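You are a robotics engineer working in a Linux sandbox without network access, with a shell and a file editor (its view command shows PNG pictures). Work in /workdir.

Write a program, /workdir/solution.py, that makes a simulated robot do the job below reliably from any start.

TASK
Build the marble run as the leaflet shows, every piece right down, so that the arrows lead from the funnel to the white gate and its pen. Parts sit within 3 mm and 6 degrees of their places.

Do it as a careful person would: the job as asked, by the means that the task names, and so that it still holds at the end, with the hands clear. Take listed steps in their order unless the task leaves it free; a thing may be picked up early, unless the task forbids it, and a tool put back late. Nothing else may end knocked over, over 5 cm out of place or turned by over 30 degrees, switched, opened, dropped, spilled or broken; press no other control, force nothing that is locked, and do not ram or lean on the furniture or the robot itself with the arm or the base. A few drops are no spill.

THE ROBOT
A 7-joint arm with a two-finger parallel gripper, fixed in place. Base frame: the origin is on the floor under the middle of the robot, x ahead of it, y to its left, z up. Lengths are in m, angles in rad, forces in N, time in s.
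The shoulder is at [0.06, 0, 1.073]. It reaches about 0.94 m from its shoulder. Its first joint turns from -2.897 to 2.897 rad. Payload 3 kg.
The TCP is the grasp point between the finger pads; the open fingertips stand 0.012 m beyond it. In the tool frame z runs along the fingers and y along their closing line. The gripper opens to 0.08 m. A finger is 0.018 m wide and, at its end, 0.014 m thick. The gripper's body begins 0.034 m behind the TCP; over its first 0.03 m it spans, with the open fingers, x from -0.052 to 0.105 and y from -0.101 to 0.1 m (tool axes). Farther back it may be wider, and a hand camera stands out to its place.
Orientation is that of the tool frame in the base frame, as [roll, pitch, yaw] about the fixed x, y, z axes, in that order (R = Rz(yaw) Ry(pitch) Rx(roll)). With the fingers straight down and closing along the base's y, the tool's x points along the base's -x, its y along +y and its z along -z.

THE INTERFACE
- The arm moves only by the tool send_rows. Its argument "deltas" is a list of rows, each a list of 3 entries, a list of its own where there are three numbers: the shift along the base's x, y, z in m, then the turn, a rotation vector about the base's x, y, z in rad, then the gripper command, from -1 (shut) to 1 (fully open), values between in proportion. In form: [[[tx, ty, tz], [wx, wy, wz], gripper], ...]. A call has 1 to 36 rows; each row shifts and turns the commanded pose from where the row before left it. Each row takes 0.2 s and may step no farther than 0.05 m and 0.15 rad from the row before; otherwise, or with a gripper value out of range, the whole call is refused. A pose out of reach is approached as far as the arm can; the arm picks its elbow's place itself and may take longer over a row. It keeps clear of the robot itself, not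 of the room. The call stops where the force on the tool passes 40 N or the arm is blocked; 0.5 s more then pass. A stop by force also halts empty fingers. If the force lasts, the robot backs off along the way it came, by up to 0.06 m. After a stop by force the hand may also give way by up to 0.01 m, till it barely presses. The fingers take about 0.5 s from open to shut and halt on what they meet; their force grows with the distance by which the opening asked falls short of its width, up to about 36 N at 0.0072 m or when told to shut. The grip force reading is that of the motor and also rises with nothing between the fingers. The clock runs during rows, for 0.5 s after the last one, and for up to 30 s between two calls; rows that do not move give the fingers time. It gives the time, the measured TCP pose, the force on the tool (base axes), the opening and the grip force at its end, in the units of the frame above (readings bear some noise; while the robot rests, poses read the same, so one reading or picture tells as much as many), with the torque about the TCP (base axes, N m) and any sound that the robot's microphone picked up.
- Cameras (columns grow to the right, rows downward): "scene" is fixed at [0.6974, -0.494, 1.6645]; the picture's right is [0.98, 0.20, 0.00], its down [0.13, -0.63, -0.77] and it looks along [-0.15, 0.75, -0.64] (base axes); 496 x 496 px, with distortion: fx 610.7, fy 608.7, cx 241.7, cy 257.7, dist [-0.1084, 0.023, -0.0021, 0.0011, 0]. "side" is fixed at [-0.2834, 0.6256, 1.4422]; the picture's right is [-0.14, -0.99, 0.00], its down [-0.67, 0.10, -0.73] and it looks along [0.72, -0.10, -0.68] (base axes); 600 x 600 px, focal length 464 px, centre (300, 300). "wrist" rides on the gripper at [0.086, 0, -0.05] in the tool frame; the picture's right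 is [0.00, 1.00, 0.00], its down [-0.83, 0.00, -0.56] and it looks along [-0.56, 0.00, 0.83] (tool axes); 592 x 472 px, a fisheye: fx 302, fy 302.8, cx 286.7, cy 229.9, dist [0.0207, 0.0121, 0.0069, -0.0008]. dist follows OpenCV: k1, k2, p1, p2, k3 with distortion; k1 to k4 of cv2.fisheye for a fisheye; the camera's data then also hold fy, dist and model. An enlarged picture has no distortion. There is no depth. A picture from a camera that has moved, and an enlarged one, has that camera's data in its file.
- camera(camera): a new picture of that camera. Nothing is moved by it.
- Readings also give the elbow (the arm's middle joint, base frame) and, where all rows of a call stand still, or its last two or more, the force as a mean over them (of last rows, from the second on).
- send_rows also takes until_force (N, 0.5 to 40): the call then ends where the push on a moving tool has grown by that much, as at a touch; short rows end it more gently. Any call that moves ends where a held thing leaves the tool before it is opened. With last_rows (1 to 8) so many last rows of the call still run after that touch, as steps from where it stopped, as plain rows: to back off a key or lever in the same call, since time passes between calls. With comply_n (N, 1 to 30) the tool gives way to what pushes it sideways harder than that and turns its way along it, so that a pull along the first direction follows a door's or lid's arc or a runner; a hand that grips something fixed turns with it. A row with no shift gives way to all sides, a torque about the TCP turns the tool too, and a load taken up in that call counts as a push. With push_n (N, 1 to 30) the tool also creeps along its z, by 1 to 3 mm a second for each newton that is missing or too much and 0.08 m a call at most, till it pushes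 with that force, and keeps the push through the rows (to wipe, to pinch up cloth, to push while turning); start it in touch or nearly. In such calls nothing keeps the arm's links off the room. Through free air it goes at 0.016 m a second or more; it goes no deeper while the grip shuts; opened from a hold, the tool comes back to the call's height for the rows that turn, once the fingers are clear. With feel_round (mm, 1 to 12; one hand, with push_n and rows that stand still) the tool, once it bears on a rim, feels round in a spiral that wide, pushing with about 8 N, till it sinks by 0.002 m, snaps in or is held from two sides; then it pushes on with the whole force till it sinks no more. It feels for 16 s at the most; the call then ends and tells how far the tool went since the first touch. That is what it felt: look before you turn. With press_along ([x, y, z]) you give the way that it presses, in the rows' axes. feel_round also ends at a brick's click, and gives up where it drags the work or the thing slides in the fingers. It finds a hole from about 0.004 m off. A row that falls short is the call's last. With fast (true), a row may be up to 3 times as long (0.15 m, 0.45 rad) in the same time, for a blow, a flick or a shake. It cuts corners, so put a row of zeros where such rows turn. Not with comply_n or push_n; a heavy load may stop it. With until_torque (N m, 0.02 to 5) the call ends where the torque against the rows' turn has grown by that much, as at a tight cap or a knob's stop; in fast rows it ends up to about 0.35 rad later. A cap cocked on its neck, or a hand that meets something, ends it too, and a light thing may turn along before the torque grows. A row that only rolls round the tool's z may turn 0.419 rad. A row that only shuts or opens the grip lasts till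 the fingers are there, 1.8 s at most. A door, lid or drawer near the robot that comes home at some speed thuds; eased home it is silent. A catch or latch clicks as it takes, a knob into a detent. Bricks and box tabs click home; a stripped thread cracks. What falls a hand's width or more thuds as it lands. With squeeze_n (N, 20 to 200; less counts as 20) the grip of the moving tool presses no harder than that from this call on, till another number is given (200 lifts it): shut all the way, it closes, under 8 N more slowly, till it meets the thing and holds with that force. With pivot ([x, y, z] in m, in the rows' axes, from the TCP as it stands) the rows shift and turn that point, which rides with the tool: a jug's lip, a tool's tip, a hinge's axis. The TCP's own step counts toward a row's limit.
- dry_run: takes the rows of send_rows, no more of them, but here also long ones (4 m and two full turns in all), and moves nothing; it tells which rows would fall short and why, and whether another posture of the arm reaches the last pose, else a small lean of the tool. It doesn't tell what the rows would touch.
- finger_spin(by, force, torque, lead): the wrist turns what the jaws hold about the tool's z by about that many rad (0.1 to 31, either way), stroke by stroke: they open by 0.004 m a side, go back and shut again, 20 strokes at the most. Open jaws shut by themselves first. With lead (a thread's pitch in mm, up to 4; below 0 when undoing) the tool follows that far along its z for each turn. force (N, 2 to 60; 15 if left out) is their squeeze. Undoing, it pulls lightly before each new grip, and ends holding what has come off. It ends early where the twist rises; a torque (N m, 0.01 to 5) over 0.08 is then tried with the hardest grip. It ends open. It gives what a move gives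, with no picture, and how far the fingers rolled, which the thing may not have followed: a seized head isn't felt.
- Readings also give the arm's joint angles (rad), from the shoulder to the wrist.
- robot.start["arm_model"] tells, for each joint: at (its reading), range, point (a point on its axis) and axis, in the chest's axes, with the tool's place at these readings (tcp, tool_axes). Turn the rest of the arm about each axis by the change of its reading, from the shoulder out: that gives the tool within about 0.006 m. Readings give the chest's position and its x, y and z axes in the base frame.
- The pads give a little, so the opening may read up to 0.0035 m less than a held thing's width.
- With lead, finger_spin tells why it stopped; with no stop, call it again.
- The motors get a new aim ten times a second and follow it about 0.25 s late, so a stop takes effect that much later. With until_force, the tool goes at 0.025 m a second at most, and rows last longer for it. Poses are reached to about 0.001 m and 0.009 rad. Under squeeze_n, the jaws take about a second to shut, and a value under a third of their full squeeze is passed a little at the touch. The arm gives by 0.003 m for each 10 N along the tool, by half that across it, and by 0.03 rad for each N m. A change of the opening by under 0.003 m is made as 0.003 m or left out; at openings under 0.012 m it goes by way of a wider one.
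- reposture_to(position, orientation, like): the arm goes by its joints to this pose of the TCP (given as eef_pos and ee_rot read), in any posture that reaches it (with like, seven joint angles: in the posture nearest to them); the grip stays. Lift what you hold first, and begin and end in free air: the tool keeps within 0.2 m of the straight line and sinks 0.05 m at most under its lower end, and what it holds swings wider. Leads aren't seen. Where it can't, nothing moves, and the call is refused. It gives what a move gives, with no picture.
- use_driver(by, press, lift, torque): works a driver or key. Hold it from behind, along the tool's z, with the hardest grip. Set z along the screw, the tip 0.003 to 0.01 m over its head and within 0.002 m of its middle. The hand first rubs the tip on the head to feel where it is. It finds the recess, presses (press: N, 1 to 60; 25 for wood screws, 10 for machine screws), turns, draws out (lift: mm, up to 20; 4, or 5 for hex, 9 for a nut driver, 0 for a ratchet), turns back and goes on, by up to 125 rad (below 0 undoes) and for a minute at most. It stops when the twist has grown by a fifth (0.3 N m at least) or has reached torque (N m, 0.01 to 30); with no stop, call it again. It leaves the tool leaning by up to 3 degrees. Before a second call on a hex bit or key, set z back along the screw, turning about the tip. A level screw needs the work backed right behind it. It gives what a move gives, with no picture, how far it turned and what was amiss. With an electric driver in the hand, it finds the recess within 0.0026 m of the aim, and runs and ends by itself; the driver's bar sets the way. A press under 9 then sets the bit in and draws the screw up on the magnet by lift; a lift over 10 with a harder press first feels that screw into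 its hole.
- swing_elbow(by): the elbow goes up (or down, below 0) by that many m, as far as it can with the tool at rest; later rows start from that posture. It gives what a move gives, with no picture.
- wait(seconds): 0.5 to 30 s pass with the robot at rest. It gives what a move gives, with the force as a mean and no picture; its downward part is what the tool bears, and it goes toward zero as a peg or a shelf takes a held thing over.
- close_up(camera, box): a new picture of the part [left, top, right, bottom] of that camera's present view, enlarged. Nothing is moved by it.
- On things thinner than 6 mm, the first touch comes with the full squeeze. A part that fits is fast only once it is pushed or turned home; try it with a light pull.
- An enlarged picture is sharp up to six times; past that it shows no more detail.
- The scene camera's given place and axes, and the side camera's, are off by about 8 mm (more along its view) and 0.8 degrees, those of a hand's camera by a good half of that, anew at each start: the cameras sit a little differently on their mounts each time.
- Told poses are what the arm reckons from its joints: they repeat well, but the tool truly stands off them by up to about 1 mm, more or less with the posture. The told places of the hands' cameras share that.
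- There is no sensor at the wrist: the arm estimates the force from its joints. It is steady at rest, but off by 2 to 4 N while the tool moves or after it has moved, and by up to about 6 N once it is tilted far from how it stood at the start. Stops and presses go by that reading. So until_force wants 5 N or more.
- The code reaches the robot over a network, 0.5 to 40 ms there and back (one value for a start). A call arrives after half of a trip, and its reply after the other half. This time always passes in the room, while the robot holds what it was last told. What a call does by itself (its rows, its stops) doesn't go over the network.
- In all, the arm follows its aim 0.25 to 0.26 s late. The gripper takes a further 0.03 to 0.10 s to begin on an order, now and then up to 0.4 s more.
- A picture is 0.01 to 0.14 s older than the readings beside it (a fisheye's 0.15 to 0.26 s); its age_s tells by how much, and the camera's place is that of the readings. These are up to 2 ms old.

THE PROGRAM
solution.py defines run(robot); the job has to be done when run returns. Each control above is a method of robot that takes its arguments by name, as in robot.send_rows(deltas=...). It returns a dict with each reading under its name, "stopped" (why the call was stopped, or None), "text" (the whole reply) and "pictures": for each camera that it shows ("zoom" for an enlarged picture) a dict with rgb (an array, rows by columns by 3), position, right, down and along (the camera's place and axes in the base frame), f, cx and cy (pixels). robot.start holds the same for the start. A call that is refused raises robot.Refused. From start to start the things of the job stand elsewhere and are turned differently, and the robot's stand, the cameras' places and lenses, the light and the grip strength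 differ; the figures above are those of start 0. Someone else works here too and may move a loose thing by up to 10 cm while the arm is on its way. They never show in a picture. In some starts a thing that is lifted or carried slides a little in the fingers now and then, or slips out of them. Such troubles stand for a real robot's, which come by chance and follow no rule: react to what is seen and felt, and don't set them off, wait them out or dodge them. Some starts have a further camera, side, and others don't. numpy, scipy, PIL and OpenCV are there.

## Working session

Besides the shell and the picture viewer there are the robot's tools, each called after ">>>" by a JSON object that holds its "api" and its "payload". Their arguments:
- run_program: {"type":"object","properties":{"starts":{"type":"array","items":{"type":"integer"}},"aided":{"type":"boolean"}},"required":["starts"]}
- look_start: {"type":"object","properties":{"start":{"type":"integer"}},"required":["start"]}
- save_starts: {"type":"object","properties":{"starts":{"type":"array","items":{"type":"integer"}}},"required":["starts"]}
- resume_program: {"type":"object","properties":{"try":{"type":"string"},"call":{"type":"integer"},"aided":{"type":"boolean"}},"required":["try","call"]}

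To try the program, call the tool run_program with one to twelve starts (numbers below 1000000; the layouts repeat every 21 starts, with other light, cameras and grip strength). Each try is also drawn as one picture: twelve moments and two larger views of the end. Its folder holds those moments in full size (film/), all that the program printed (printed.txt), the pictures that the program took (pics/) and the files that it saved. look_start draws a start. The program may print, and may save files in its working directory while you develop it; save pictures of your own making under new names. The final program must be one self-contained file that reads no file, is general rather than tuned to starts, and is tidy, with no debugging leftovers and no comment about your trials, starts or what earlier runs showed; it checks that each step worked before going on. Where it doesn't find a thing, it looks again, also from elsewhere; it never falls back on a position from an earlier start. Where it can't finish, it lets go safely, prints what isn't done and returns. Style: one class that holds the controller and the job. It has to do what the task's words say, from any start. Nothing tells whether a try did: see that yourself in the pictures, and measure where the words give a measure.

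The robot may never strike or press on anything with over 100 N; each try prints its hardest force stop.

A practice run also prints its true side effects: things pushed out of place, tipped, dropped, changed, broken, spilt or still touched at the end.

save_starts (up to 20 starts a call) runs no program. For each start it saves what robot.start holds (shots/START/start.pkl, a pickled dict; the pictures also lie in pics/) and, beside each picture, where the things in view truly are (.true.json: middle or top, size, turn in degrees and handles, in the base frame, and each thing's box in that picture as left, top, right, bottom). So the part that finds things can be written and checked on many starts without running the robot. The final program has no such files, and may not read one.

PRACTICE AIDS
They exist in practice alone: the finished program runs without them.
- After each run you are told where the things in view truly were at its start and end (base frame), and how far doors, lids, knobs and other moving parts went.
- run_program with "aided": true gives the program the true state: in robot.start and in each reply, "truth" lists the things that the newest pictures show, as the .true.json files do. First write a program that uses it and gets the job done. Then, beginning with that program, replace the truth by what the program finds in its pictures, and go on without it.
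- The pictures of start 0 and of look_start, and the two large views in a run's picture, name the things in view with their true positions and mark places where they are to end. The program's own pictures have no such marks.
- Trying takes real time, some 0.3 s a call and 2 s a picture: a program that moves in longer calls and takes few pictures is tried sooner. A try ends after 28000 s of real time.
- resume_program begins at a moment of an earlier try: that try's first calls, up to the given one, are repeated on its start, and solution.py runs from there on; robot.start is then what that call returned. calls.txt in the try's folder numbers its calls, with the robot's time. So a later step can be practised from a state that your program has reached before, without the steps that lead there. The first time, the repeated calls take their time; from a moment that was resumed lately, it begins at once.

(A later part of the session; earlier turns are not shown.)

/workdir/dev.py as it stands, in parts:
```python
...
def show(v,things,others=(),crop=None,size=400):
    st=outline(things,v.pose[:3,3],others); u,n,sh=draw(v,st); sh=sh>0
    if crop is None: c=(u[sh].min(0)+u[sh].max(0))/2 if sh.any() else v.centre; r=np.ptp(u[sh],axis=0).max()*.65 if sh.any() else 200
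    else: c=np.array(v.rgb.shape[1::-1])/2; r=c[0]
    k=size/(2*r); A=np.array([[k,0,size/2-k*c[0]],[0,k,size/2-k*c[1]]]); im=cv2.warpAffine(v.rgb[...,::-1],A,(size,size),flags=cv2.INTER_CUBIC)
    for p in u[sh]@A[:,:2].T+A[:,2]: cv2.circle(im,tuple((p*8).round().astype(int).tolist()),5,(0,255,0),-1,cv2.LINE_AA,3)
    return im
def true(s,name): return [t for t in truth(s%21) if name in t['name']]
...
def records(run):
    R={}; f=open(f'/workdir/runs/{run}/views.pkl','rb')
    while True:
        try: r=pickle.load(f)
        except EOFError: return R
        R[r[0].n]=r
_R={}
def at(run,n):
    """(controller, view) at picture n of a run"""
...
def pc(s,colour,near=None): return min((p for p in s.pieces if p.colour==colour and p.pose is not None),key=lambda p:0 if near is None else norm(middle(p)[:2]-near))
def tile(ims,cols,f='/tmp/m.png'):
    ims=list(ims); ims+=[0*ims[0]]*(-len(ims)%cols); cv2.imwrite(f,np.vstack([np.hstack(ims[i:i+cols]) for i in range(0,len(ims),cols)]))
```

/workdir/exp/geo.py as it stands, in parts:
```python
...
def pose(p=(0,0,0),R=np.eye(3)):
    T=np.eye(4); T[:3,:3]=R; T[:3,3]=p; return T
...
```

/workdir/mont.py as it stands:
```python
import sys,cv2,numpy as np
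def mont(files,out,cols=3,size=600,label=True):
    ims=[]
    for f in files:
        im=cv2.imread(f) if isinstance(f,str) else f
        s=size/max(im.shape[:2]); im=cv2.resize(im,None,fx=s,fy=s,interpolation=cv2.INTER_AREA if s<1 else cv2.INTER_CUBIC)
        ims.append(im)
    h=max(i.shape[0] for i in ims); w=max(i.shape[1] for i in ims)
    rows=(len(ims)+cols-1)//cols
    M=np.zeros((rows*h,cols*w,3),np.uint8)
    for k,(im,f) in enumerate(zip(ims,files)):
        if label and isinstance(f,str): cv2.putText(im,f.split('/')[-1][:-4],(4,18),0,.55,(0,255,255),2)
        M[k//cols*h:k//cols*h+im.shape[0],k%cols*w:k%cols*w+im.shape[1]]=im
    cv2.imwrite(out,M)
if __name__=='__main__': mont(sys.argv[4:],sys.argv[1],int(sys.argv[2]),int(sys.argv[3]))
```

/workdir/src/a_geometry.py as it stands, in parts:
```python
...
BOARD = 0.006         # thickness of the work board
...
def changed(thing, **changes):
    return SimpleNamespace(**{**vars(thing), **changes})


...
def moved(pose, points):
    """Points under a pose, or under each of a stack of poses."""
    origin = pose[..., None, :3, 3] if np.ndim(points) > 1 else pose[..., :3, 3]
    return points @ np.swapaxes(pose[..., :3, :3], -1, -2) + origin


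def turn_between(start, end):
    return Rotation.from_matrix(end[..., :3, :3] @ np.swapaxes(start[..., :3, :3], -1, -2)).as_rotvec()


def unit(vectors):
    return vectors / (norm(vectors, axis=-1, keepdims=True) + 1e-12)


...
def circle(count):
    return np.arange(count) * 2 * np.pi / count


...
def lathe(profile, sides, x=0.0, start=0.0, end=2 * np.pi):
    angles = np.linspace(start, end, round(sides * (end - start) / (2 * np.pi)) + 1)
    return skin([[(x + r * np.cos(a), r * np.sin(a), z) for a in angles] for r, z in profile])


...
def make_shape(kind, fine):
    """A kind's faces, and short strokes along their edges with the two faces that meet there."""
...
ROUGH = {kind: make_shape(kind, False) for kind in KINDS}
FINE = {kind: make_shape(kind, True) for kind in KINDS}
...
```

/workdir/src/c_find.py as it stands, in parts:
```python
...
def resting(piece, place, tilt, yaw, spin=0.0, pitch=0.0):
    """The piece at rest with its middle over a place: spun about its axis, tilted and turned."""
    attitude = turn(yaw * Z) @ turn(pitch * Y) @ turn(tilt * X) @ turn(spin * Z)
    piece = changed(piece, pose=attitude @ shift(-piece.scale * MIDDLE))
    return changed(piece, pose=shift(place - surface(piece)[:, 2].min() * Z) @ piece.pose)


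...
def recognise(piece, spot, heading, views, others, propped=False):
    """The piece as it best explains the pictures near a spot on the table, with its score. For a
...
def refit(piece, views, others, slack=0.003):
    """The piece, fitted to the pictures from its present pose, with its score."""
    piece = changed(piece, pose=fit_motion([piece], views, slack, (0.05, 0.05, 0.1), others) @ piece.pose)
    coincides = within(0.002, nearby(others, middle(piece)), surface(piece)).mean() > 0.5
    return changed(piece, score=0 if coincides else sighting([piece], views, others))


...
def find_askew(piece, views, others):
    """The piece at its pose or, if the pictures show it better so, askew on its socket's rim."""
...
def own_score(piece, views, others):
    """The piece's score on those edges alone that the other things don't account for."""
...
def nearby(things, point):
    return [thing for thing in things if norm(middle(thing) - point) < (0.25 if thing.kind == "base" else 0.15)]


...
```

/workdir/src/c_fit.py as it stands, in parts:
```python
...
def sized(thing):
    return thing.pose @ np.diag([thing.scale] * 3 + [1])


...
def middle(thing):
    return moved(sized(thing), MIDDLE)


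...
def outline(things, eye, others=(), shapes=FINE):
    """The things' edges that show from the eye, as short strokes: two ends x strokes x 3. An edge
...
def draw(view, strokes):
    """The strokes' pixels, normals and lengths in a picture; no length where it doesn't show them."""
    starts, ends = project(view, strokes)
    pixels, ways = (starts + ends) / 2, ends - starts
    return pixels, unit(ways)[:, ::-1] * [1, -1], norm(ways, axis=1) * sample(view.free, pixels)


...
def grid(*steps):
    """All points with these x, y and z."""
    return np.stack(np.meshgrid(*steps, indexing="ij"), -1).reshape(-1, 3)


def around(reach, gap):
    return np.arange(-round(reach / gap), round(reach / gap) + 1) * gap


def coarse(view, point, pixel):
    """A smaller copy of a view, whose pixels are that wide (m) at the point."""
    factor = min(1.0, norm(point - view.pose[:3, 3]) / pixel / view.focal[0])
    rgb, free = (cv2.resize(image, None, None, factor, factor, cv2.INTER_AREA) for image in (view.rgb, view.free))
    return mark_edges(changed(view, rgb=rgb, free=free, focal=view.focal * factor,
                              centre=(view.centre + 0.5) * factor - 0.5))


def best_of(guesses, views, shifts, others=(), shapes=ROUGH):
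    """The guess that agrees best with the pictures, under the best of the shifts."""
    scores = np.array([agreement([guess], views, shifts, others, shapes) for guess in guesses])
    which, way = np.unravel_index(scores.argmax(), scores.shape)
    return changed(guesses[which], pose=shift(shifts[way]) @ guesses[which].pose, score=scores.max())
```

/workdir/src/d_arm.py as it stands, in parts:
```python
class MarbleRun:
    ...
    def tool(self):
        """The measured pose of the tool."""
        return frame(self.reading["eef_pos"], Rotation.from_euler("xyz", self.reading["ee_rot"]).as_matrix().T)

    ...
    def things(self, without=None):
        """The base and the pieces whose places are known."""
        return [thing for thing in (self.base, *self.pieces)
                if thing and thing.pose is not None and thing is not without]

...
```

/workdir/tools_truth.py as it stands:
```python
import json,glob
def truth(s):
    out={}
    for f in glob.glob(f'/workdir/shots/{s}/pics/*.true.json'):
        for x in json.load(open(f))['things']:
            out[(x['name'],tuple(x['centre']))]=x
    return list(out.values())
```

```bash
cd /workdir; python lg.py 029 228 | cut -c1-220 | head -70
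```

```text
== 029_start228
[215]   inspect yellow (0.48,) (390.7 -598.2 752.1) pic 21
SURVEY scale 1.0092 base (512.8 -195.6 751.3) (146.3) missing []
0 blue t0 fin (10.1 10.0)  L-0.1 w32.0 L1.1 seat[0.2, -0.7, -0.5]
1 blue t0 fin (14.8 15.0)  L-0.5 w32.3 L1.4 seat[0.6, -0.0, -0.5]
2 white t0 fin (14.8 15.0) 
[401]   unwind [-0.8, -0.3, -0.0, 2.0, -0.0, 1.4, -0.8] None [0.3652, -0.353, 1.2056]
 L-0.2 w32.0 L1.0 seat[0.5, -0.5, -0.3] yaw-2.1
3 blue t0 fin (10.0 10.0)  L-0.9 w32.7 L-0.1 seat[0.1, -0.3, -0.9]
4 red t3 park (7.0 10.0)  L-0.2 w23.8 L-0.2
4 red t0 fin (0.2 0.0)  L-0.4 w24.4 L-0.5 seat[0.1, -0.8, -0.1] yaw0.1
5 green t0 fin (5.1 5.0)  L-1.0 w24.4 L3.3 seat[0.4, 0.0, -0.8] yaw0.1
6 yellow t0 fin (5.1 5.0)  L-0.7 w33.0 L0.5 seat[-0.2, 0.2, -0.9]
7 orange t0 fin (5.1 5.0)  L-0.3 w24.4 L7.0 seat[0.5, -0.2, -0.8] yaw0.1
PLAN none 8 yellow
[960]   ROOM purple (690.1 70.3 741.2) 0.0242
 L-0.5 w23.8 L-0.3
PLAN none 8 yellow
[1048] SETBACK there is no way to take the yellow tube pic 137 build>advance>make_room
[1092]   review 8 [] pic 145
SURVEY scale 1.0092 base (512.7 -195.5 751.0) (146.0) missing []
PLAN none 8 yellow
[1116] SETBACK there is no way to take the yellow tube pic 153 build>advance>make_room
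[1155]   review 8 [] pic 161
SURVEY scale 1.0092 base (512.4 -195.7 751.2) (146.0) missing []
PLAN none 8 yellow
[1178] SETBACK there is no way to take the yellow tube pic 169 build>advance>make_room
[1222]   review 8 [] pic 177
SURVEY scale 1.0092 base (512.5 -195.7 751.0) (146.0) missing []
8 yellow t90 park (29.7 60.0)  L-0.5 w31.7 L0.1
8 yellow t0 fin (10.0 10.0)  L-0.2 w33.0 L-0.0 seat[0.6, -0.5, -0.6]
9 teal t2 fin (15.5 15.0)  L-0.1 w31.4 L7.6 seat[0.6, -0.6, -0.3]
10 purple t0 fin (0.1 0.0)  L-0.5 w24.4 L-0.1 seat[0.6, -0.3, -0.5] yaw0.1
PLAN none 11 yellow
[1587] SETBACK there is no way to take the yellow tube pic 224 build>advance>make_room
[1625]   review 8 [] pic 232
SURVEY scale 1.0092 base (512.4 -195.6 751.4) (146.1) missing []
PLAN none 11 yellow
[1649] SETBACK there is no way to take the yellow tube pic 240 build>advance>make_room
[1689]   review 8 [] pic 248
SURVEY scale 1.0092 base (512.4 -195.7 751.2) (146.1) missing []
PLAN none 11 yellow
[1715] SETBACK there is no way to take the yellow tube pic 256 build>advance>make_room
[1756]   review 8 [] pic 264
SURVEY scale 1.0092 base (512.5 -195.4 751.5) (146.0) missing []
PLAN none 11 yellow
[1781] SETBACK there is no way to take the yellow tube pic 272 build>advance>make_room
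[1823]   review 8 [] pic 280
SURVEY scale 1.0092 base (512.6 -195.4 751.2) (146.1) missing []
PLAN none 11 yellow
[1848] SETBACK there is no way to take the yellow tube pic 288 build>advance>make_room
[1889]   review 8 [] pic 296
SURVEY scale 1.0092 base (512.6 -195.4 751.3) (146.1) missing []
PLAN none 11 yellow
[1915] SETBACK there is no way to take the yellow tube pic 304 build>advance>make_room
[1953]   review 8 [] pic 312
SURVEY scale 1.0092 base (512.7 -195.8 751.5) (146.1) missing []
PLAN none 11 yellow
[1979] SETBACK there is no way to take the yellow tube pic 320 build>advance>make_room
[2018]   review 8 [] pic 328
SURVEY scale 1.0092 base (512.7 -195.7 751.3) (146.1) missing []
PLAN none 11 yellow
[2042] SETBACK there is no way to take the yellow tube pic 336 build>advance>make_room
[2081]   review 8 [] pic 344
SURVEY scale 1.0092 base (512.7 -195.6 751.4) (146.1) missing []
PLAN none 11 yellow
[2106] SETBACK there is no way to take the yellow tube pic 352 build>advance>make_room
[2158]   review 8 [] pic 364
SURVEY scale 1.0092 base (512.6 -195.9 751.4) (146.1) missing []
PLAN none 11 yellow
```

```bash
cd /workdir && python lg.py 029 223 | cut -c1-220 | head -60; ls runs/029_start223 | grep -v '^v[0-9]'
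```

```text
== 029_start223
SURVEY scale 0.9831 base (435.2 367.3 764.4) (-45.5) missing []
0 blue t0 fin (5.1 5.0)  L-0.8 w30.8 L-0.2 seat[-0.4, -0.2, -0.6]
1 blue t0 fin (10.0 10.0)  L0.2 w32.0 L0.2 seat[-0.0, -0.2, -0.2]
2 white t91 park (18.5 20.0)  L-0.2 w30.4 L-0.4
2 white t90 park (45.0 45.0)  L-0.9 w30.4 L0.1
2 white t0 fin (15.1 15.0)  L0.0 w31.2 L-0.7 seat[-0.3, 0.4, -0.2] yaw-3.6 NOT seat[-0.4, 0.2, -0.5] yaw-3.2
3 blue t0 fin (4.6 5.0)  L-0.2 w32.0 L-0.3 seat[-0.0, 0.2, -0.3]
4 red t0 fin (4.9 5.0)  L-0.8 w23.8 L-0.2 seat[0.3, 0.2, -0.0] yaw0.1
5 green t0 fin (0.0 0.0)  L-1.1 w23.8 L-0.1 seat[0.3, 0.2, 0.0] yaw0.3
6 yellow t0 fin (0.2 0.0)  L-0.4 w31.6 L0.3 seat[0.3, 0.2, -0.2]
7 orange t0 fin (0.1 0.0)  L-0.8 w23.8 L1.5 seat[0.3, -0.3, -0.1] yaw0.2
8 yellow t0 fin (4.9 5.0)  L-0.7 w32.0 L-0.1 seat[0.3, -0.0, -0.4]
9 teal t29 fin (8.6 20.0)  L-0.6 w31.2 L5.6 seat[0.9, -0.9, 4.3] NOT seat[0.5, -1.3, 4.9] NOT
9 teal t9 fin (9.5 0.0)  L-0.5 w31.2 <poli teal 0.19 0.1 [149]>
[1119] SETBACK the teal spire sits oddly in the hand pic 149 advance>insert>measure_hold
 L17.8
[1240]   review 8 [blue, blue, green, orange, teal] pic 177
[1283]   inspect blue (0.48,) False pic 181
[1297]   inspect blue (0.48,) False pic 185
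[1364]   review 16 [blue, blue, green, orange] pic 201
SURVEY scale 0.9831 base (434.7 368.0 764.7) (-45.5) missing ['blue', 'blue', 'green', 'orange']
[1654] TRUE []
[1654] SETBACK no blue tube was found pic 201 run>build>advance
[1688]   review 8 [blue, blue, green, orange] pic 209
[1713]   inspect blue (0.48,) False pic 213
[1726]   inspect blue (0.48,) False pic 217
[1793]   review 16 [blue, blue, green, orange] pic 233
SURVEY scale 0.9831 base (434.6 367.9 764.8) (-45.4) missing ['blue', 'blue', 'green', 'orange']
[1974] TRUE []
[1974] SETBACK no blue tube was found pic 233 run>build>advance
[2010]   review 8 [blue, blue, green, orange] pic 241
[2043]   inspect blue (0.48,) False pic 245
[2055]   inspect blue (0.48,) False pic 249
[2122]   review 16 [blue, blue, green, orange] pic 265
SURVEY scale 0.9831 base (434.7 368.0 764.8) (-45.4) missing ['blue', 'blue', 'green', 'orange']
[2357] TRUE []
[2357] SETBACK no blue tube was found pic 265 run>build>advance
[2393]   review 8 [blue, blue, green, orange] pic 273
[2421]   inspect blue (0.48,) False pic 277
[2433]   inspect blue (0.48,) False pic 281
[2498]   review 16 [blue, blue, green, orange] pic 297
SURVEY scale 0.9831 base (434.6 367.7 764.6) (-45.4) missing ['blue', 'blue', 'green', 'orange']
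[2794] TRUE []
[2794] SETBACK no blue tube was found pic 297 run>build>advance
[2827]   review 8 [blue, blue, green, orange] pic 305
[2854]   inspect blue (0.48,) False pic 309
[2865]   inspect blue (0.48,) False pic 313
[2928]   review 16 [blue, blue, green, orange] pic 329
SURVEY scale 0.9831 base (434.7 367.7 764.6) (-45.4) missing ['blue', 'blue', 'green', 'orange']
[3228] TRUE []
[3228] SETBACK no blue tube was found pic 329 run>build>advance
[3260]   review 8 [blue, blue, green, orange] pic 337
[3281]   inspect blue (0.48,) False pic 341
[3292]   inspect blue (0.48,) False pic 345
[3356]   review 16 [blue, blue, green, orange] pic 361
SURVEY scale 0.9831 base (434.7 367.8 764.7) (-45.4) missing ['blue', 'blue', 'green', 'orange']
[3649] TRUE []
[3649] SETBACK no blue tube was found pic 361 run>build>advance
[3683]   review 8 [blue, blue, green, orange] pic 369
calls.txt
film
film.png
log.txt
pics
printed.txt
solution.py
state017.pkl
state201.pkl
state233.pkl
state265.pkl
state297.pkl
state329.pkl
state361.pkl
state393.pkl
state425.pkl
state457.pkl
views.pkl
```

```bash
cd /workdir && grep -n "PLAN 9" -A32 runs/029_start223/log.txt | cut -c1-170 | head -90
```

```text
259:[942] PLAN 9 teal spire (144.6 657.5 772.8) tilt 29 final hold (-0.4 0.9 24.9) leans (8.6 20.0) clock 811.0
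260-[947]    refit pick teal 0.71 (-0.1 0.5 0.2)(-2.0 1.5 1.9) [137]
261-[947]     app (-0.3 0.1 -0.3) (-1.7 -1.2 -4.3)
262-[948]     app (0.3 -0.1 -0.0) (7.4 5.3 1.0)
263-[948]     app (-0.4 0.2 -0.3) (3.8 3.6 1.0)
264-[949]     app (0.3 -0.2 -0.5) (-2.5 -1.9 0.7)
265-[951]   lower (-0.6) xy (-0.1 0.4)
266-[952]   grip 0.0312 37.2
267-[962]    refit polish teal 0.70 (0.0 -0.0 0.2)(0.6 0.1 0.6) [138]
268-[962]    refit socket_pose orange 0.75 (-0.3 0.0 -0.5)(0.1 0.0 -0.0) [138]
269-[970]    refit polish teal 0.69 (0.1 -0.0 0.1)(0.2 -0.1 0.5) [139]
270-[974]     app (0.3 -0.3 0.4) (1.6 0.6 3.9)
271-[985]     app (0.3 -0.3 0.1) (1.6 0.6 3.9)
272-[996]     app (0.5 0.5 0.1) (2.2 0.2 -4.3)
273-[1007]     app (-0.5 -0.2 0.3) (3.2 1.9 -3.4)
274-[1017]     app (-0.0 0.0 -0.0) (-2.7 -2.7 1.8)
275-[1041]   lower (5.6) xy (0.8 0.6)
276-[1059]   track True (0.3 0.4 0.0)(-0.0 -0.3 0.2) 0.63
277-[1059]    refit find_askew teal 0.51 (-0.7 -0.0 -1.1)(-3.3 2.0 2.8) [141, 143]
278-[1059]    refit find_askew teal 0.60 (1.0 -0.4 4.4)(7.0 2.1 2.2) [141, 143]
279-[1059]    refit refine teal 0.61 (0.1 -0.2 0.5)(0.9 0.7 1.3) [141, 143]
280-[1059]   seated 9 teal False (0.9 -0.9 4.3)(8.7 -2.8 78.2)
281-[1071]    refit find_askew teal 0.53 (-0.4 -0.8 1.3)(-4.1 -0.4 3.1) [145, 147]
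282-[1071]    refit find_askew teal 0.58 (-0.4 -0.4 0.3)(1.4 -1.1 -1.1) [145, 147]
283-[1071]    refit refine teal 0.60 (-0.0 0.0 0.3)(0.1 -0.1 0.4) [145, 147]
284-[1071]   seated 9 teal False (0.5 -1.3 4.9)(9.1 -4.8 77.6)
285:[1072] PLAN 9 teal spire (378.6 462.9 935.9) tilt 9 final hold (0.0 0.0 22.2) leans (9.5 0.0) clock 875.4
286-[1075]    refit pick teal 0.53 (-0.0 -0.4 -0.0)(0.5 1.4 1.7) [148]
287-[1076]     app (-0.6 0.1 0.7) (2.9 -3.0 6.8)
288-[1076]     app (-0.0 0.0 0.2) (2.9 -3.0 -2.2)
289-[1077]     app (-0.2 0.1 -0.4) (2.5 -1.1 -1.9)
290-[1079]   lower (-0.5) xy (0.6 -0.4)
291-[1093]   grip 0.0312 38.0
292-[1119]    refit polish teal 0.19 (0.1 0.0 0.1)(0.6 -0.4 0.2) [149]
293-[1119] SETBACK the teal spire sits oddly in the hand pic 149 advance>insert>measure_hold
294-[1134]   lower (17.8) xy (-0.4 0.4)
295-[1161]     swing [0.763, 0.597] [0.712, 0.417] (68.1 -15.5 -15.3) (46.8 -11.6 -6.6) (-0.8 0.4 -0.1)
296-[1188]   track True (-0.2 -0.7 -0.4)(-0.0 0.1 -0.4) 0.48
297-[1188]    refit shows yellow 0.65 (0.2 -0.2 -0.2)(-0.5 -0.6 0.1) [156, 151, 152]
298-[1188]    refit shows orange 0.00 (0.0 0.0 0.0)(0.0 0.0 0.0) []
299-[1200]    refit shows orange 0.08 (-1.9 -0.5 1.3)(0.5 0.6 1.2) [159, 161]
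300-[1200]    refit shows green 0.08 (0.2 0.3 0.0)(1.0 -0.9 1.2) [155]
301-[1210]    refit shows green 0.07 (-0.6 -0.4 0.2)(-1.3 2.1 0.9) [165, 163]
302-[1210]    refit shows blue 0.14 (0.5 1.9 0.4)(1.1 0.2 0.2) [155, 152, 154, 151]
303-[1220]    refit shows blue 0.01 (-1.0 2.2 -1.3)(1.5 2.5 5.1) [169, 167]
304-[1220]    refit shows blue 0.21 (-0.4 1.5 -0.1)(-2.4 -0.5 -0.5) [155, 152, 154, 151, 157]
305-[1230]    refit shows blue 0.26 (-0.8 1.5 0.0)(-3.6 -0.8 4.9) [171, 173]
306-[1230]    refit shows teal 0.01 (0.7 -0.5 -0.4)(-0.3 0.0 0.1) [154, 155, 153, 152, 156]
307-[1239]    refit shows teal 0.06 (0.2 0.4 -2.1)(1.6 -1.2 0.5) [175, 177]
308-[1240]    refit shows purple 0.61 (-0.2 -0.1 0.2)(-0.3 0.2 0.0) [151, 150, 156, 157, 152]
309-[1240]    refit shows yellow 0.60 (-0.1 -0.0 -0.0)(-0.0 -0.0 0.1) [156, 157, 150]
310-[1240]    refit shows pink 0.62 (-0.1 0.0 -0.1)(-0.1 -0.3 -0.4) [156, 157, 151, 150, 152]
311-[1240]   review 8 ['blue', 'blue', 'green', 'orange', 'teal'] pic 177
312-[1281]    refit find_askew blue 0.13 (-0.3 0.3 0.5)(1.3 0.0 -2.6) [179, 181]
313-[1281]    refit find_askew blue 0.23 (-1.3 1.2 0.5)(-2.4 -2.1 0.7) [179, 181]
314-[1283]   inspect blue (0.48,) False pic 181
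315-[1294]    refit find_askew blue 0.15 (0.5 -1.1 0.9)(1.0 3.4 -3.8) [183, 185]
316-[1294]    refit find_askew blue 0.03 (-1.3 3.2 0.2)(1.1 1.3 13.0) [183, 185]
317-[1297]   inspect blue (0.48,) False pic 185
```

```bash
cd /workdir && ls runs/029_start223/v1[345]*.jpg | tr '\n' ' '
```

```text
runs/029_start223/v130.jpg runs/029_start223/v132.jpg runs/029_start223/v134.jpg runs/029_start223/v136.jpg runs/029_start223/v137.jpg runs/029_start223/v138.jpg runs/029_start223/v139.jpg runs/029_start223/v141.jpg runs/029_start223/v143.jpg runs/029_start223/v145.jpg runs/029_start223/v147.jpg runs/029_start223/v148.jpg runs/029_start223/v149.jpg 
```

```bash
cd /workdir && R=runs/029_start223; ls $R/pics | sed -n 147,163p | tr '\n' ' '; python mont.py /tmp/m.png 4 420 $R/v139.jpg $R/v145.jpg $R/v147.jpg $R/v148.jpg $R/v149.jpg $(ls $R/pics/*.png | sed -n '159p;161p;167p'); grep -n "" $R/calls.txt | sed -n 1,3p
```

```text
1185_wrist.json 1185_wrist.png 1189_wrist.json 1189_wrist.png 1193_wrist.json 1193_wrist.png 1197_wrist.json 1197_wrist.png 119_zoom.json 119_zoom.png 1201_wrist.json 1201_wrist.png 1205_wrist.json 1205_wrist.png 1209_wrist.json 1209_wrist.png 1211_zoom.json 1:1 2.4 s send_rows
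2:2 3.1 s send_rows
3:3 4.1 s wait
```

View /tmp/m.png

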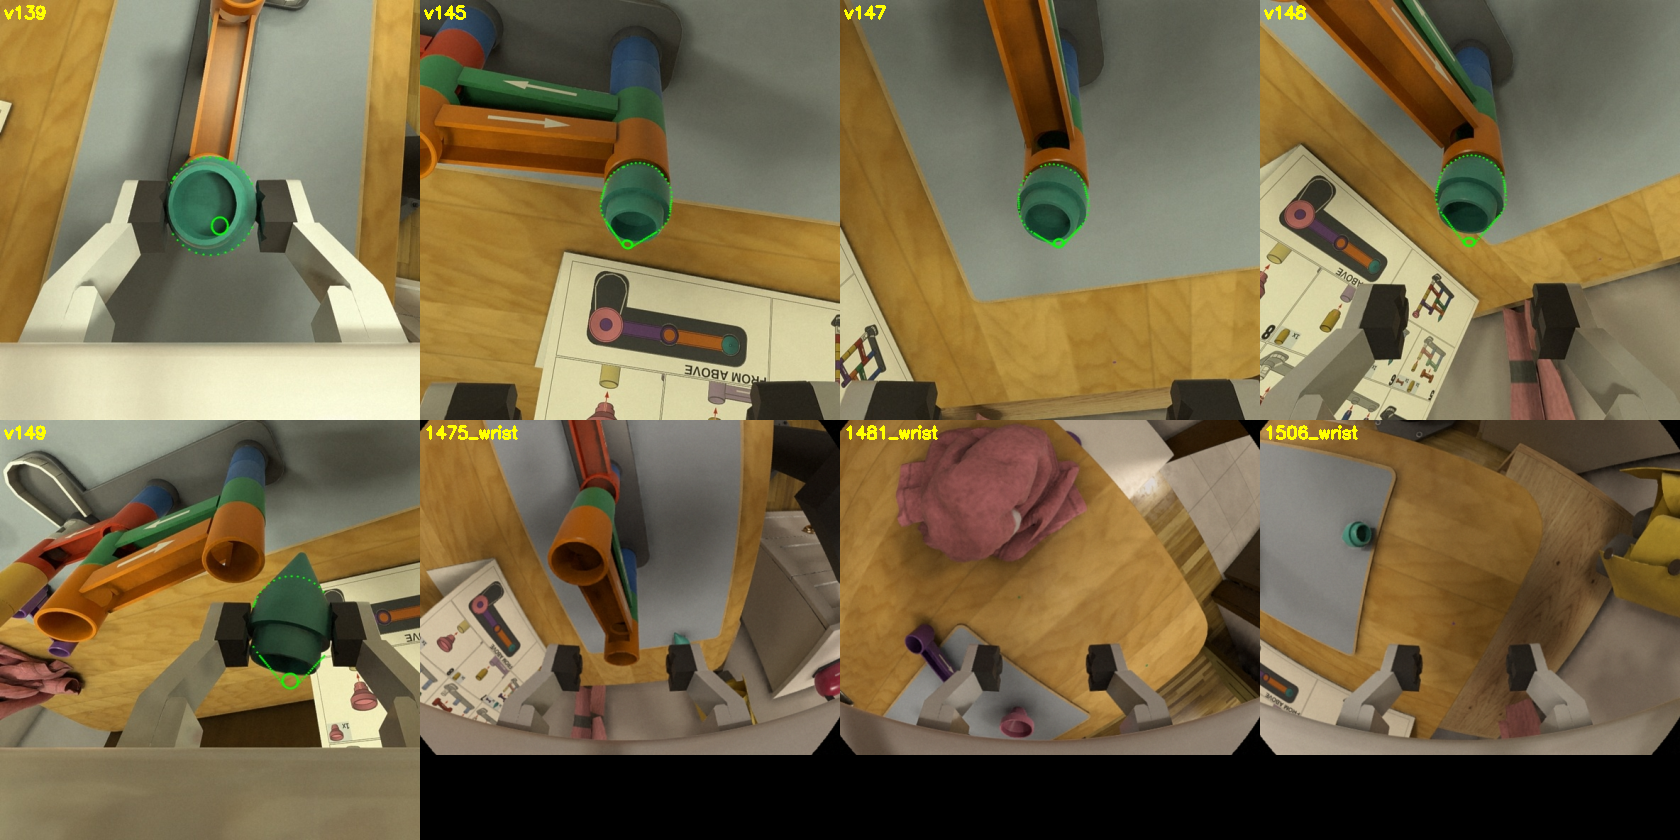

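```bash
cd /workdir && R=runs/029_start223; grep -n "PLAN 9" -B8 $R/log.txt | head -12 | cut -c1-170; export OMP_NUM_THREADS=1 OPENBLAS_NUM_THREADS=1; cat > /tmp/a.py <<'E'
from dev import *
R='029_start223'
print([ (t['name'],t['centre'],t['tilt'],t['yaw'],t.get('size')) for t in true(223,'teal')])
ims=[]
s,v=at(R,133); p=pc(s,'teal'); print(p.pose,p.score)
for n in (134,136,137,138,139,149):
    s2,v=at(R,n)
    q=p if n<138 else changed(pc(s2,'teal'),pose=s2.tool()@inv(s2.hold))
    ims.append(show(v,[q]))
tile(ims,3)
E
PYTHONPATH=. python /tmp/a.py
```

```text
251-[928]    refit find_askew yellow 0.72 (0.1 -0.3 0.5)(-2.6 0.5 1.4) [130, 132]
252-[928]    refit refine yellow 0.76 (-0.0 0.3 -0.1)(2.3 -0.1 3.3) [130, 132]
253-[928]   seated 8 yellow True (0.3 -0.0 -0.4)(-0.5 -0.5 -175.3)
254-[932]     swing [0.407, 0.644] [0.363, 0.443] (68.5 -8.7 -8.9) (44.6 -4.5 -3.9) (0.3 1.0 -0.2)
255-[938]     swing [0.572, 0.665] [0.517, 0.49] (83.5 -20.1 -14.5) (58.3 -15.2 -6.4) (0.5 0.3 0.9)
256-[942]    refit find_askew teal 0.60 (-0.8 0.6 -1.3)(1.9 0.3 0.9) [134, 136]
257-[942]    refit find_askew teal 0.49 (-1.0 -0.2 2.0)(7.7 7.2 0.8) [134, 136]
258-[942]    refit refine teal 0.60 (0.0 -0.1 -0.0)(0.3 -0.2 0.6) [134, 136]
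259:[942] PLAN 9 teal spire (144.6 657.5 772.8) tilt 29 final hold (-0.4 0.9 24.9) leans (8.6 20.0) clock 811.0
--
277-[1059]    refit find_askew teal 0.51 (-0.7 -0.0 -1.1)(-3.3 2.0 2.8) [141, 143]
278-[1059]    refit find_askew teal 0.60 (1.0 -0.4 4.4)(7.0 2.1 2.2) [141, 143]Traceback (most recent call last):
  File "/tmp/a.py", line 1, in <module>
    from dev import *
  File "/workdir/dev.py", line 2, in <module>
    exec(compile(''.join(open(f'/workdir/src/{_f}.py').read() for _f in 'a_geometry b_camera c_fit c_find c_hold d_arm e_look f_job'.split()),'/workdir/solution.py','exec'))
    ~~~~^^^^^^^^^^^^^^^^^^^^^^^^^^^^^^^^^^^^^^^^^^^^^^^^^^^^^^^^^^^^^^^^^^^^^^^^^^^^^^^^^^^^^^^^^^^^^^^^^^^^^^^^^^^^^^^^^^^^^^^^^^^^^^^^^^^^^^^^^^^^^^^^^^^^^^^^^^^^^^^^^^^^^
  File "/workdir/solution.py", line 14, in <module>
    import cv2
ModuleNotFoundError: No module named 'cv2'
```

View /tmp/m.png

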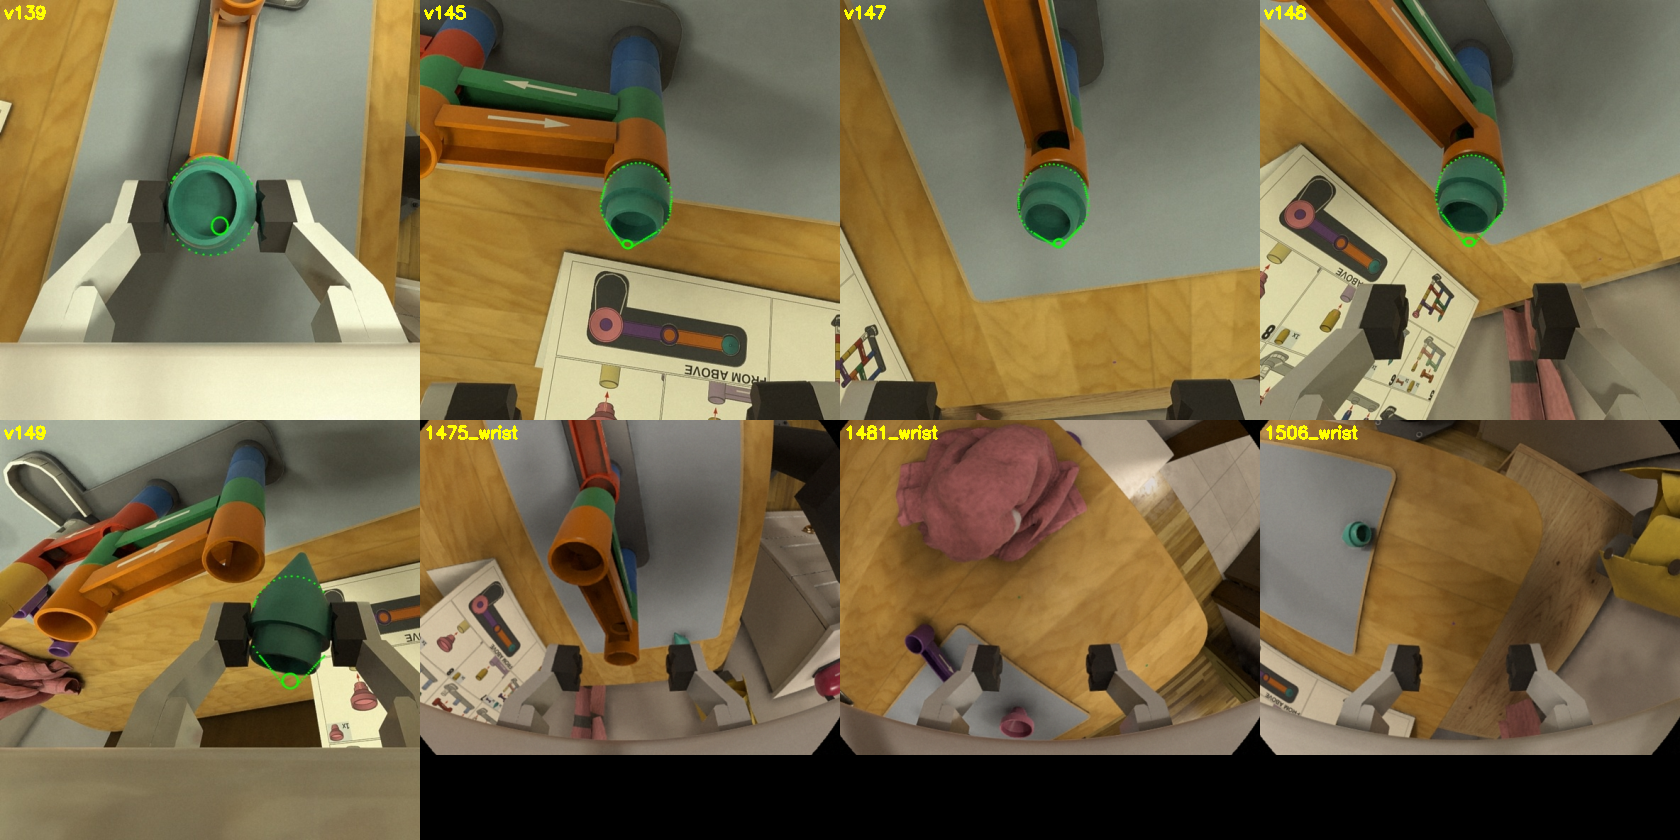

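```bash
cd /workdir && echo $PYTHONPATH; cat > py <<'E'
#!/bin/sh
cd /workdir; export OMP_NUM_THREADS=1 OPENBLAS_NUM_THREADS=1 PYTHONPATH=$PYTHONPATH:/workdir PYTHONDONTWRITEBYTECODE=1; exec python "$@"
E
chmod +x py; ./py /tmp/a.py
```

```text
[('teal marble spire', [0.137, 0.668, 0.761], 116, -130.0, [0.032, 0.032, 0.048])]
[[ 1.     0.003  0.006  0.144]
 [-0.003  1.    -0.015  0.661]
 [-0.006  0.015  1.     0.748]
 [ 0.     0.     0.     1.   ]] 0.4801639760982447
```

View /tmp/m.png

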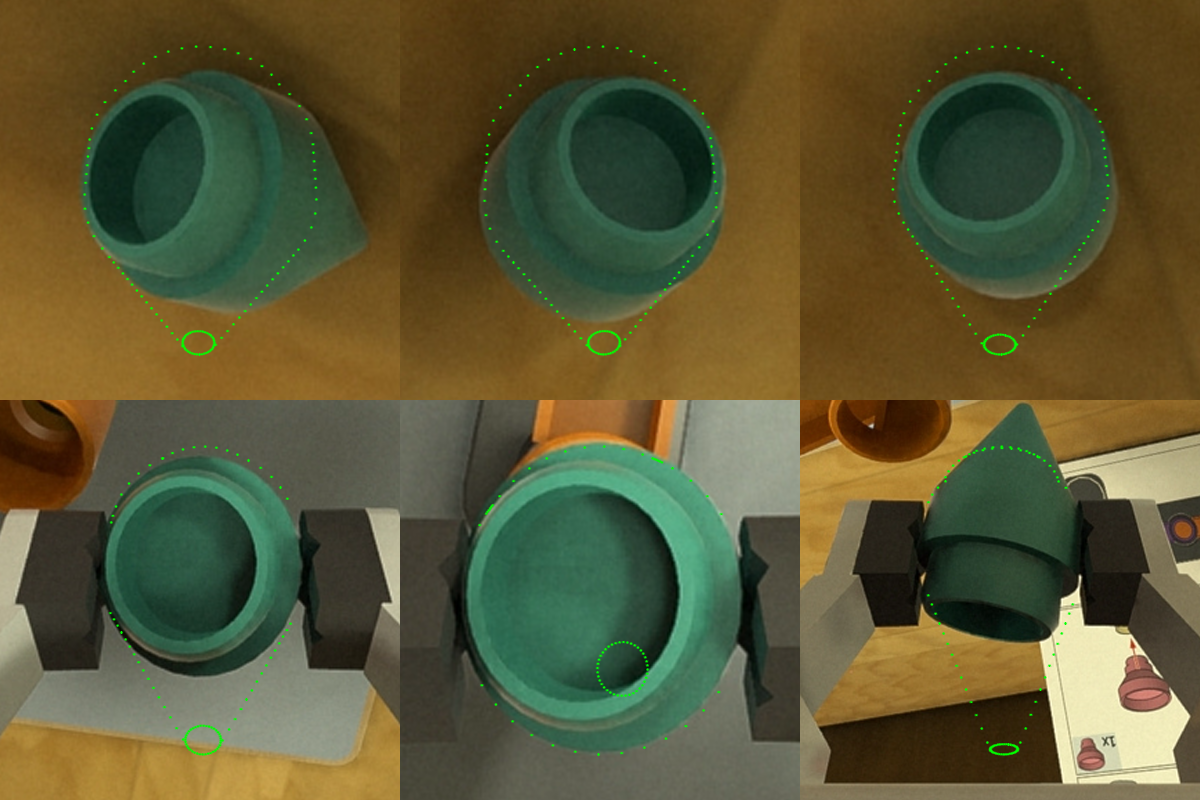

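```bash
cd /workdir && cat > /tmp/a.py <<'E'
from dev import *
import dev
R='029_start223'
s,v=at(R,133); p=pc(s,'teal'); V=[at(R,n)[1] for n in (134,136)]; others=s.things(p)
spot=np.r_[middle(p)[:2],s.board.pose[2,3]-BOARD]
def desc(f): return f'{f.score:.2f} tilt {np.degrees(np.arccos(f.pose[2,2])):.0f} mid {middle(f)} own {own_score(f,V,nearby(others,spot)):.2f} len {sum(draw(v,outline([f],v.pose[:3,3]))[2].sum() for v in V):.0f}'
ims=[]
old=dev.draw_kind
for depth in (0,9,12,15):
    def dk(kind,fine):
        sides=40 if fine else 16
        foot = ([(11.9, 0), (13, 1.5)] if fine else [(12.6, 0)]) + [(13, 9), (16, 9)]
        return [lathe(([(0,depth),(10.5,depth),(10.5, 0)] if depth else [(0,0)]) + foot + [(16, 21), (2, 49), (0, 49)], sides)]
    dev.draw_kind=dk; FINE['spire']=make_shape('spire',True); ROUGH['spire']=make_shape('spire',False)
    f=recognise(p,spot,0,V,others); print(depth,desc(f))
    g=resting(p,np.array([.137,.668,spot[2]]),np.radians(116.6),0)
    g=max((refit(refit(best_of([resting(p,np.array([.137,.668,spot[2]]),np.radians(116.6),y)],[coarse(v,spot,.0014) for v in V],grid(*[around(.01,.002)]*3)),V,others),V,others,.001) for y in circle(24)),key=lambda f:f.score); print('   best',desc(g))
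    ims+=[show(v,[g]) for v in V]
tile(ims,4)
E
./py /tmp/a.py
```

```text
0 0.52 tilt 115 mid [0.136 0.668 0.76 ] own 0.52 len 1831
   best 0.64 tilt 116 mid [0.138 0.668 0.761] own 0.64 len 1866
9 0.70 tilt 116 mid [0.138 0.668 0.761] own 0.70 len 2374
   best 0.70 tilt 116 mid [0.138 0.668 0.761] own 0.70 len 2375
12 0.65 tilt 116 mid [0.138 0.668 0.761] own 0.65 len 2376
   best 0.66 tilt 116 mid [0.138 0.668 0.761] own 0.66 len 2357
15 0.65 tilt 116 mid [0.138 0.668 0.761] own 0.65 len 2362
   best 0.66 tilt 116 mid [0.138 0.668 0.761] own 0.66 len 2343
```

View /tmp/m.png

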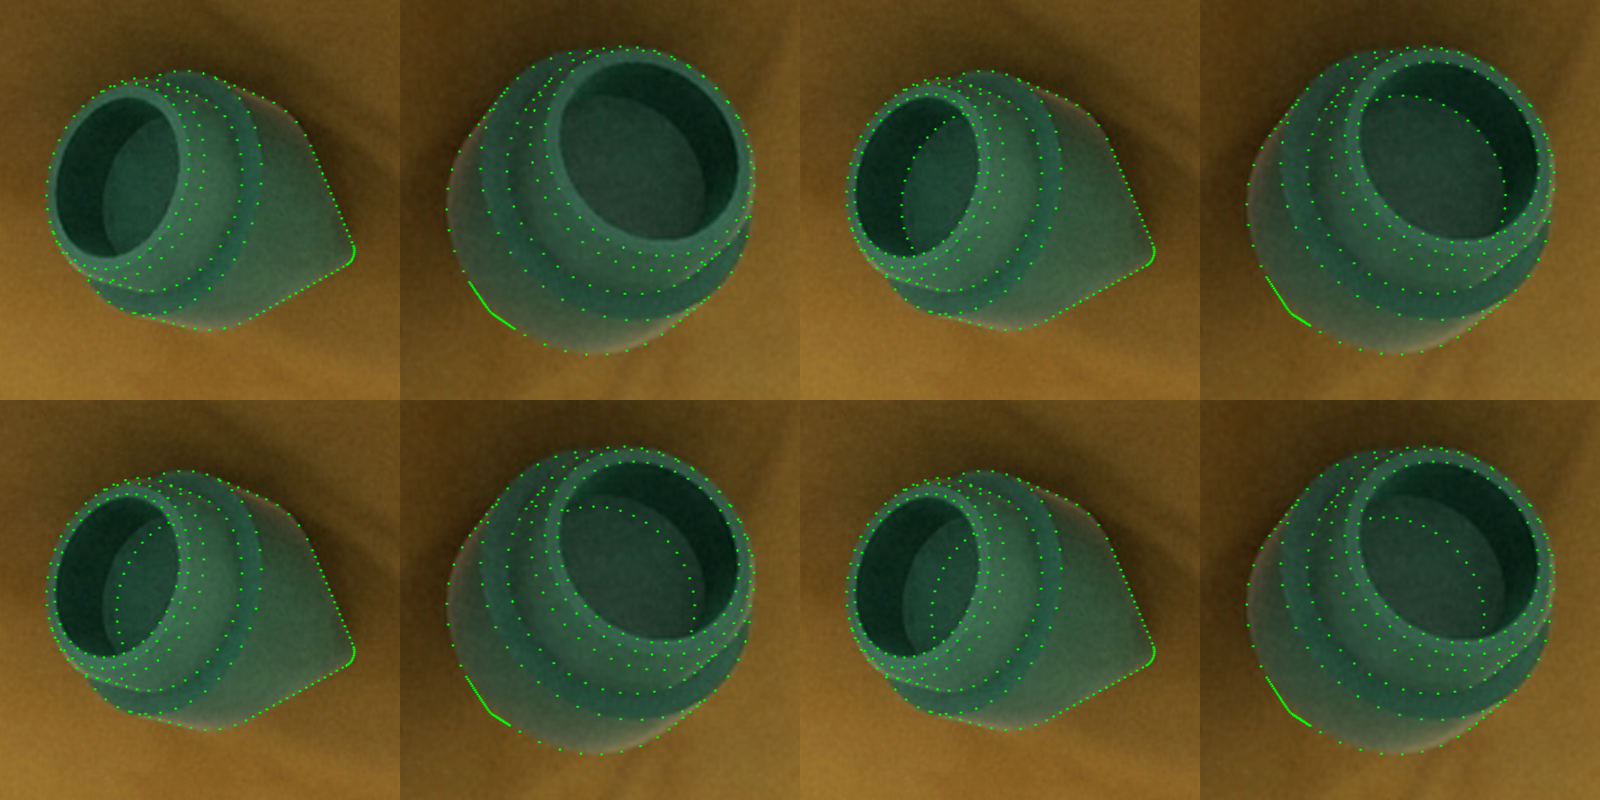

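```bash
cd /workdir && cat > /tmp/a.py <<'E'
from dev import *
R='029_start223'
s,v=at(R,159); ims=[]
for k,ns in ((7,(159,161)),(5,(163,165)),(3,(167,169)),(0,(171,173))):
    p=[q for q in s.pieces if q.step==k][0]; V=[at(R,n)[1] for n in ns]
    f=find_askew(p,V,s.things(p)); f=refit(f,V,s.things(p),.001); print(p.colour,round(f.score,2),(middle(f)-middle(p))*1e3,np.degrees(turn_between(p.pose,f.pose))); p.pose=f.pose
    ims+=[show(v,[f],s.things(p),crop=1) for v in V]
tile(ims,4)
E
./py /tmp/a.py
cat > /tmp/b.py <<'E'
from dev import *
import dev
ims=[]
for R in ('029_start223','029_start221','024_start14','023_start5','023_start15','024_start11','024_start13','027_start7','027_start8','027_start16'):
    try: recs=records(R)
    except Exception as e: print(R,e); continue
    for kind in ('gate','chute','funnel'):
        best=[]
        for n,(v,w,tool,base,pieces,held,hold) in recs.items():
            if v.dist is not None or held: continue
            for p in pieces:
                if p.kind==kind and p.pose is not None and p.pose[2,2]<.5:
                    foot=moved(sized(p),np.array([-.055*(kind=='chute'),0,0])); d=v.told[:3,3]-foot
                    if unit(-d)@v.told[:3,2]>.96: best.append((-unit(d)@p.pose[:3,2],n,pieces.index(p) if 0 else [id(q) for q in pieces].index(id(p))))
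        if best and max(best)[0]>.3:
            c,n,i=max(best); dev._R[R]=recs; s,v=at(R,n); print(R,kind,round(c,2),n); ims.append(show(v,[s.pieces[i]]))
    dev._R.clear()
tile(ims[:12],4,'/tmp/m2.png')
E
./py /tmp/b.py
```

```text
orange 0.71 [-3.293 10.118  5.254] [-4.153 -1.885  0.652]
green 0.64 [-2.827  7.512  5.503] [-4.297 -2.041  0.19 ]
blue 0.64 [-1.874  4.085 -0.345] [-5.846 -0.991  0.381]
blue 0.79 [-0.797  1.739  1.789] [-4.67  -1.304 -0.121]
029_start223 gate 0.67 44
024_start14 gate 0.3 43
024_start13 gate 0.67 70
027_start8 chute 0.78 307
027_start16 gate 0.93 89
027_start16 chute 0.53 330
```

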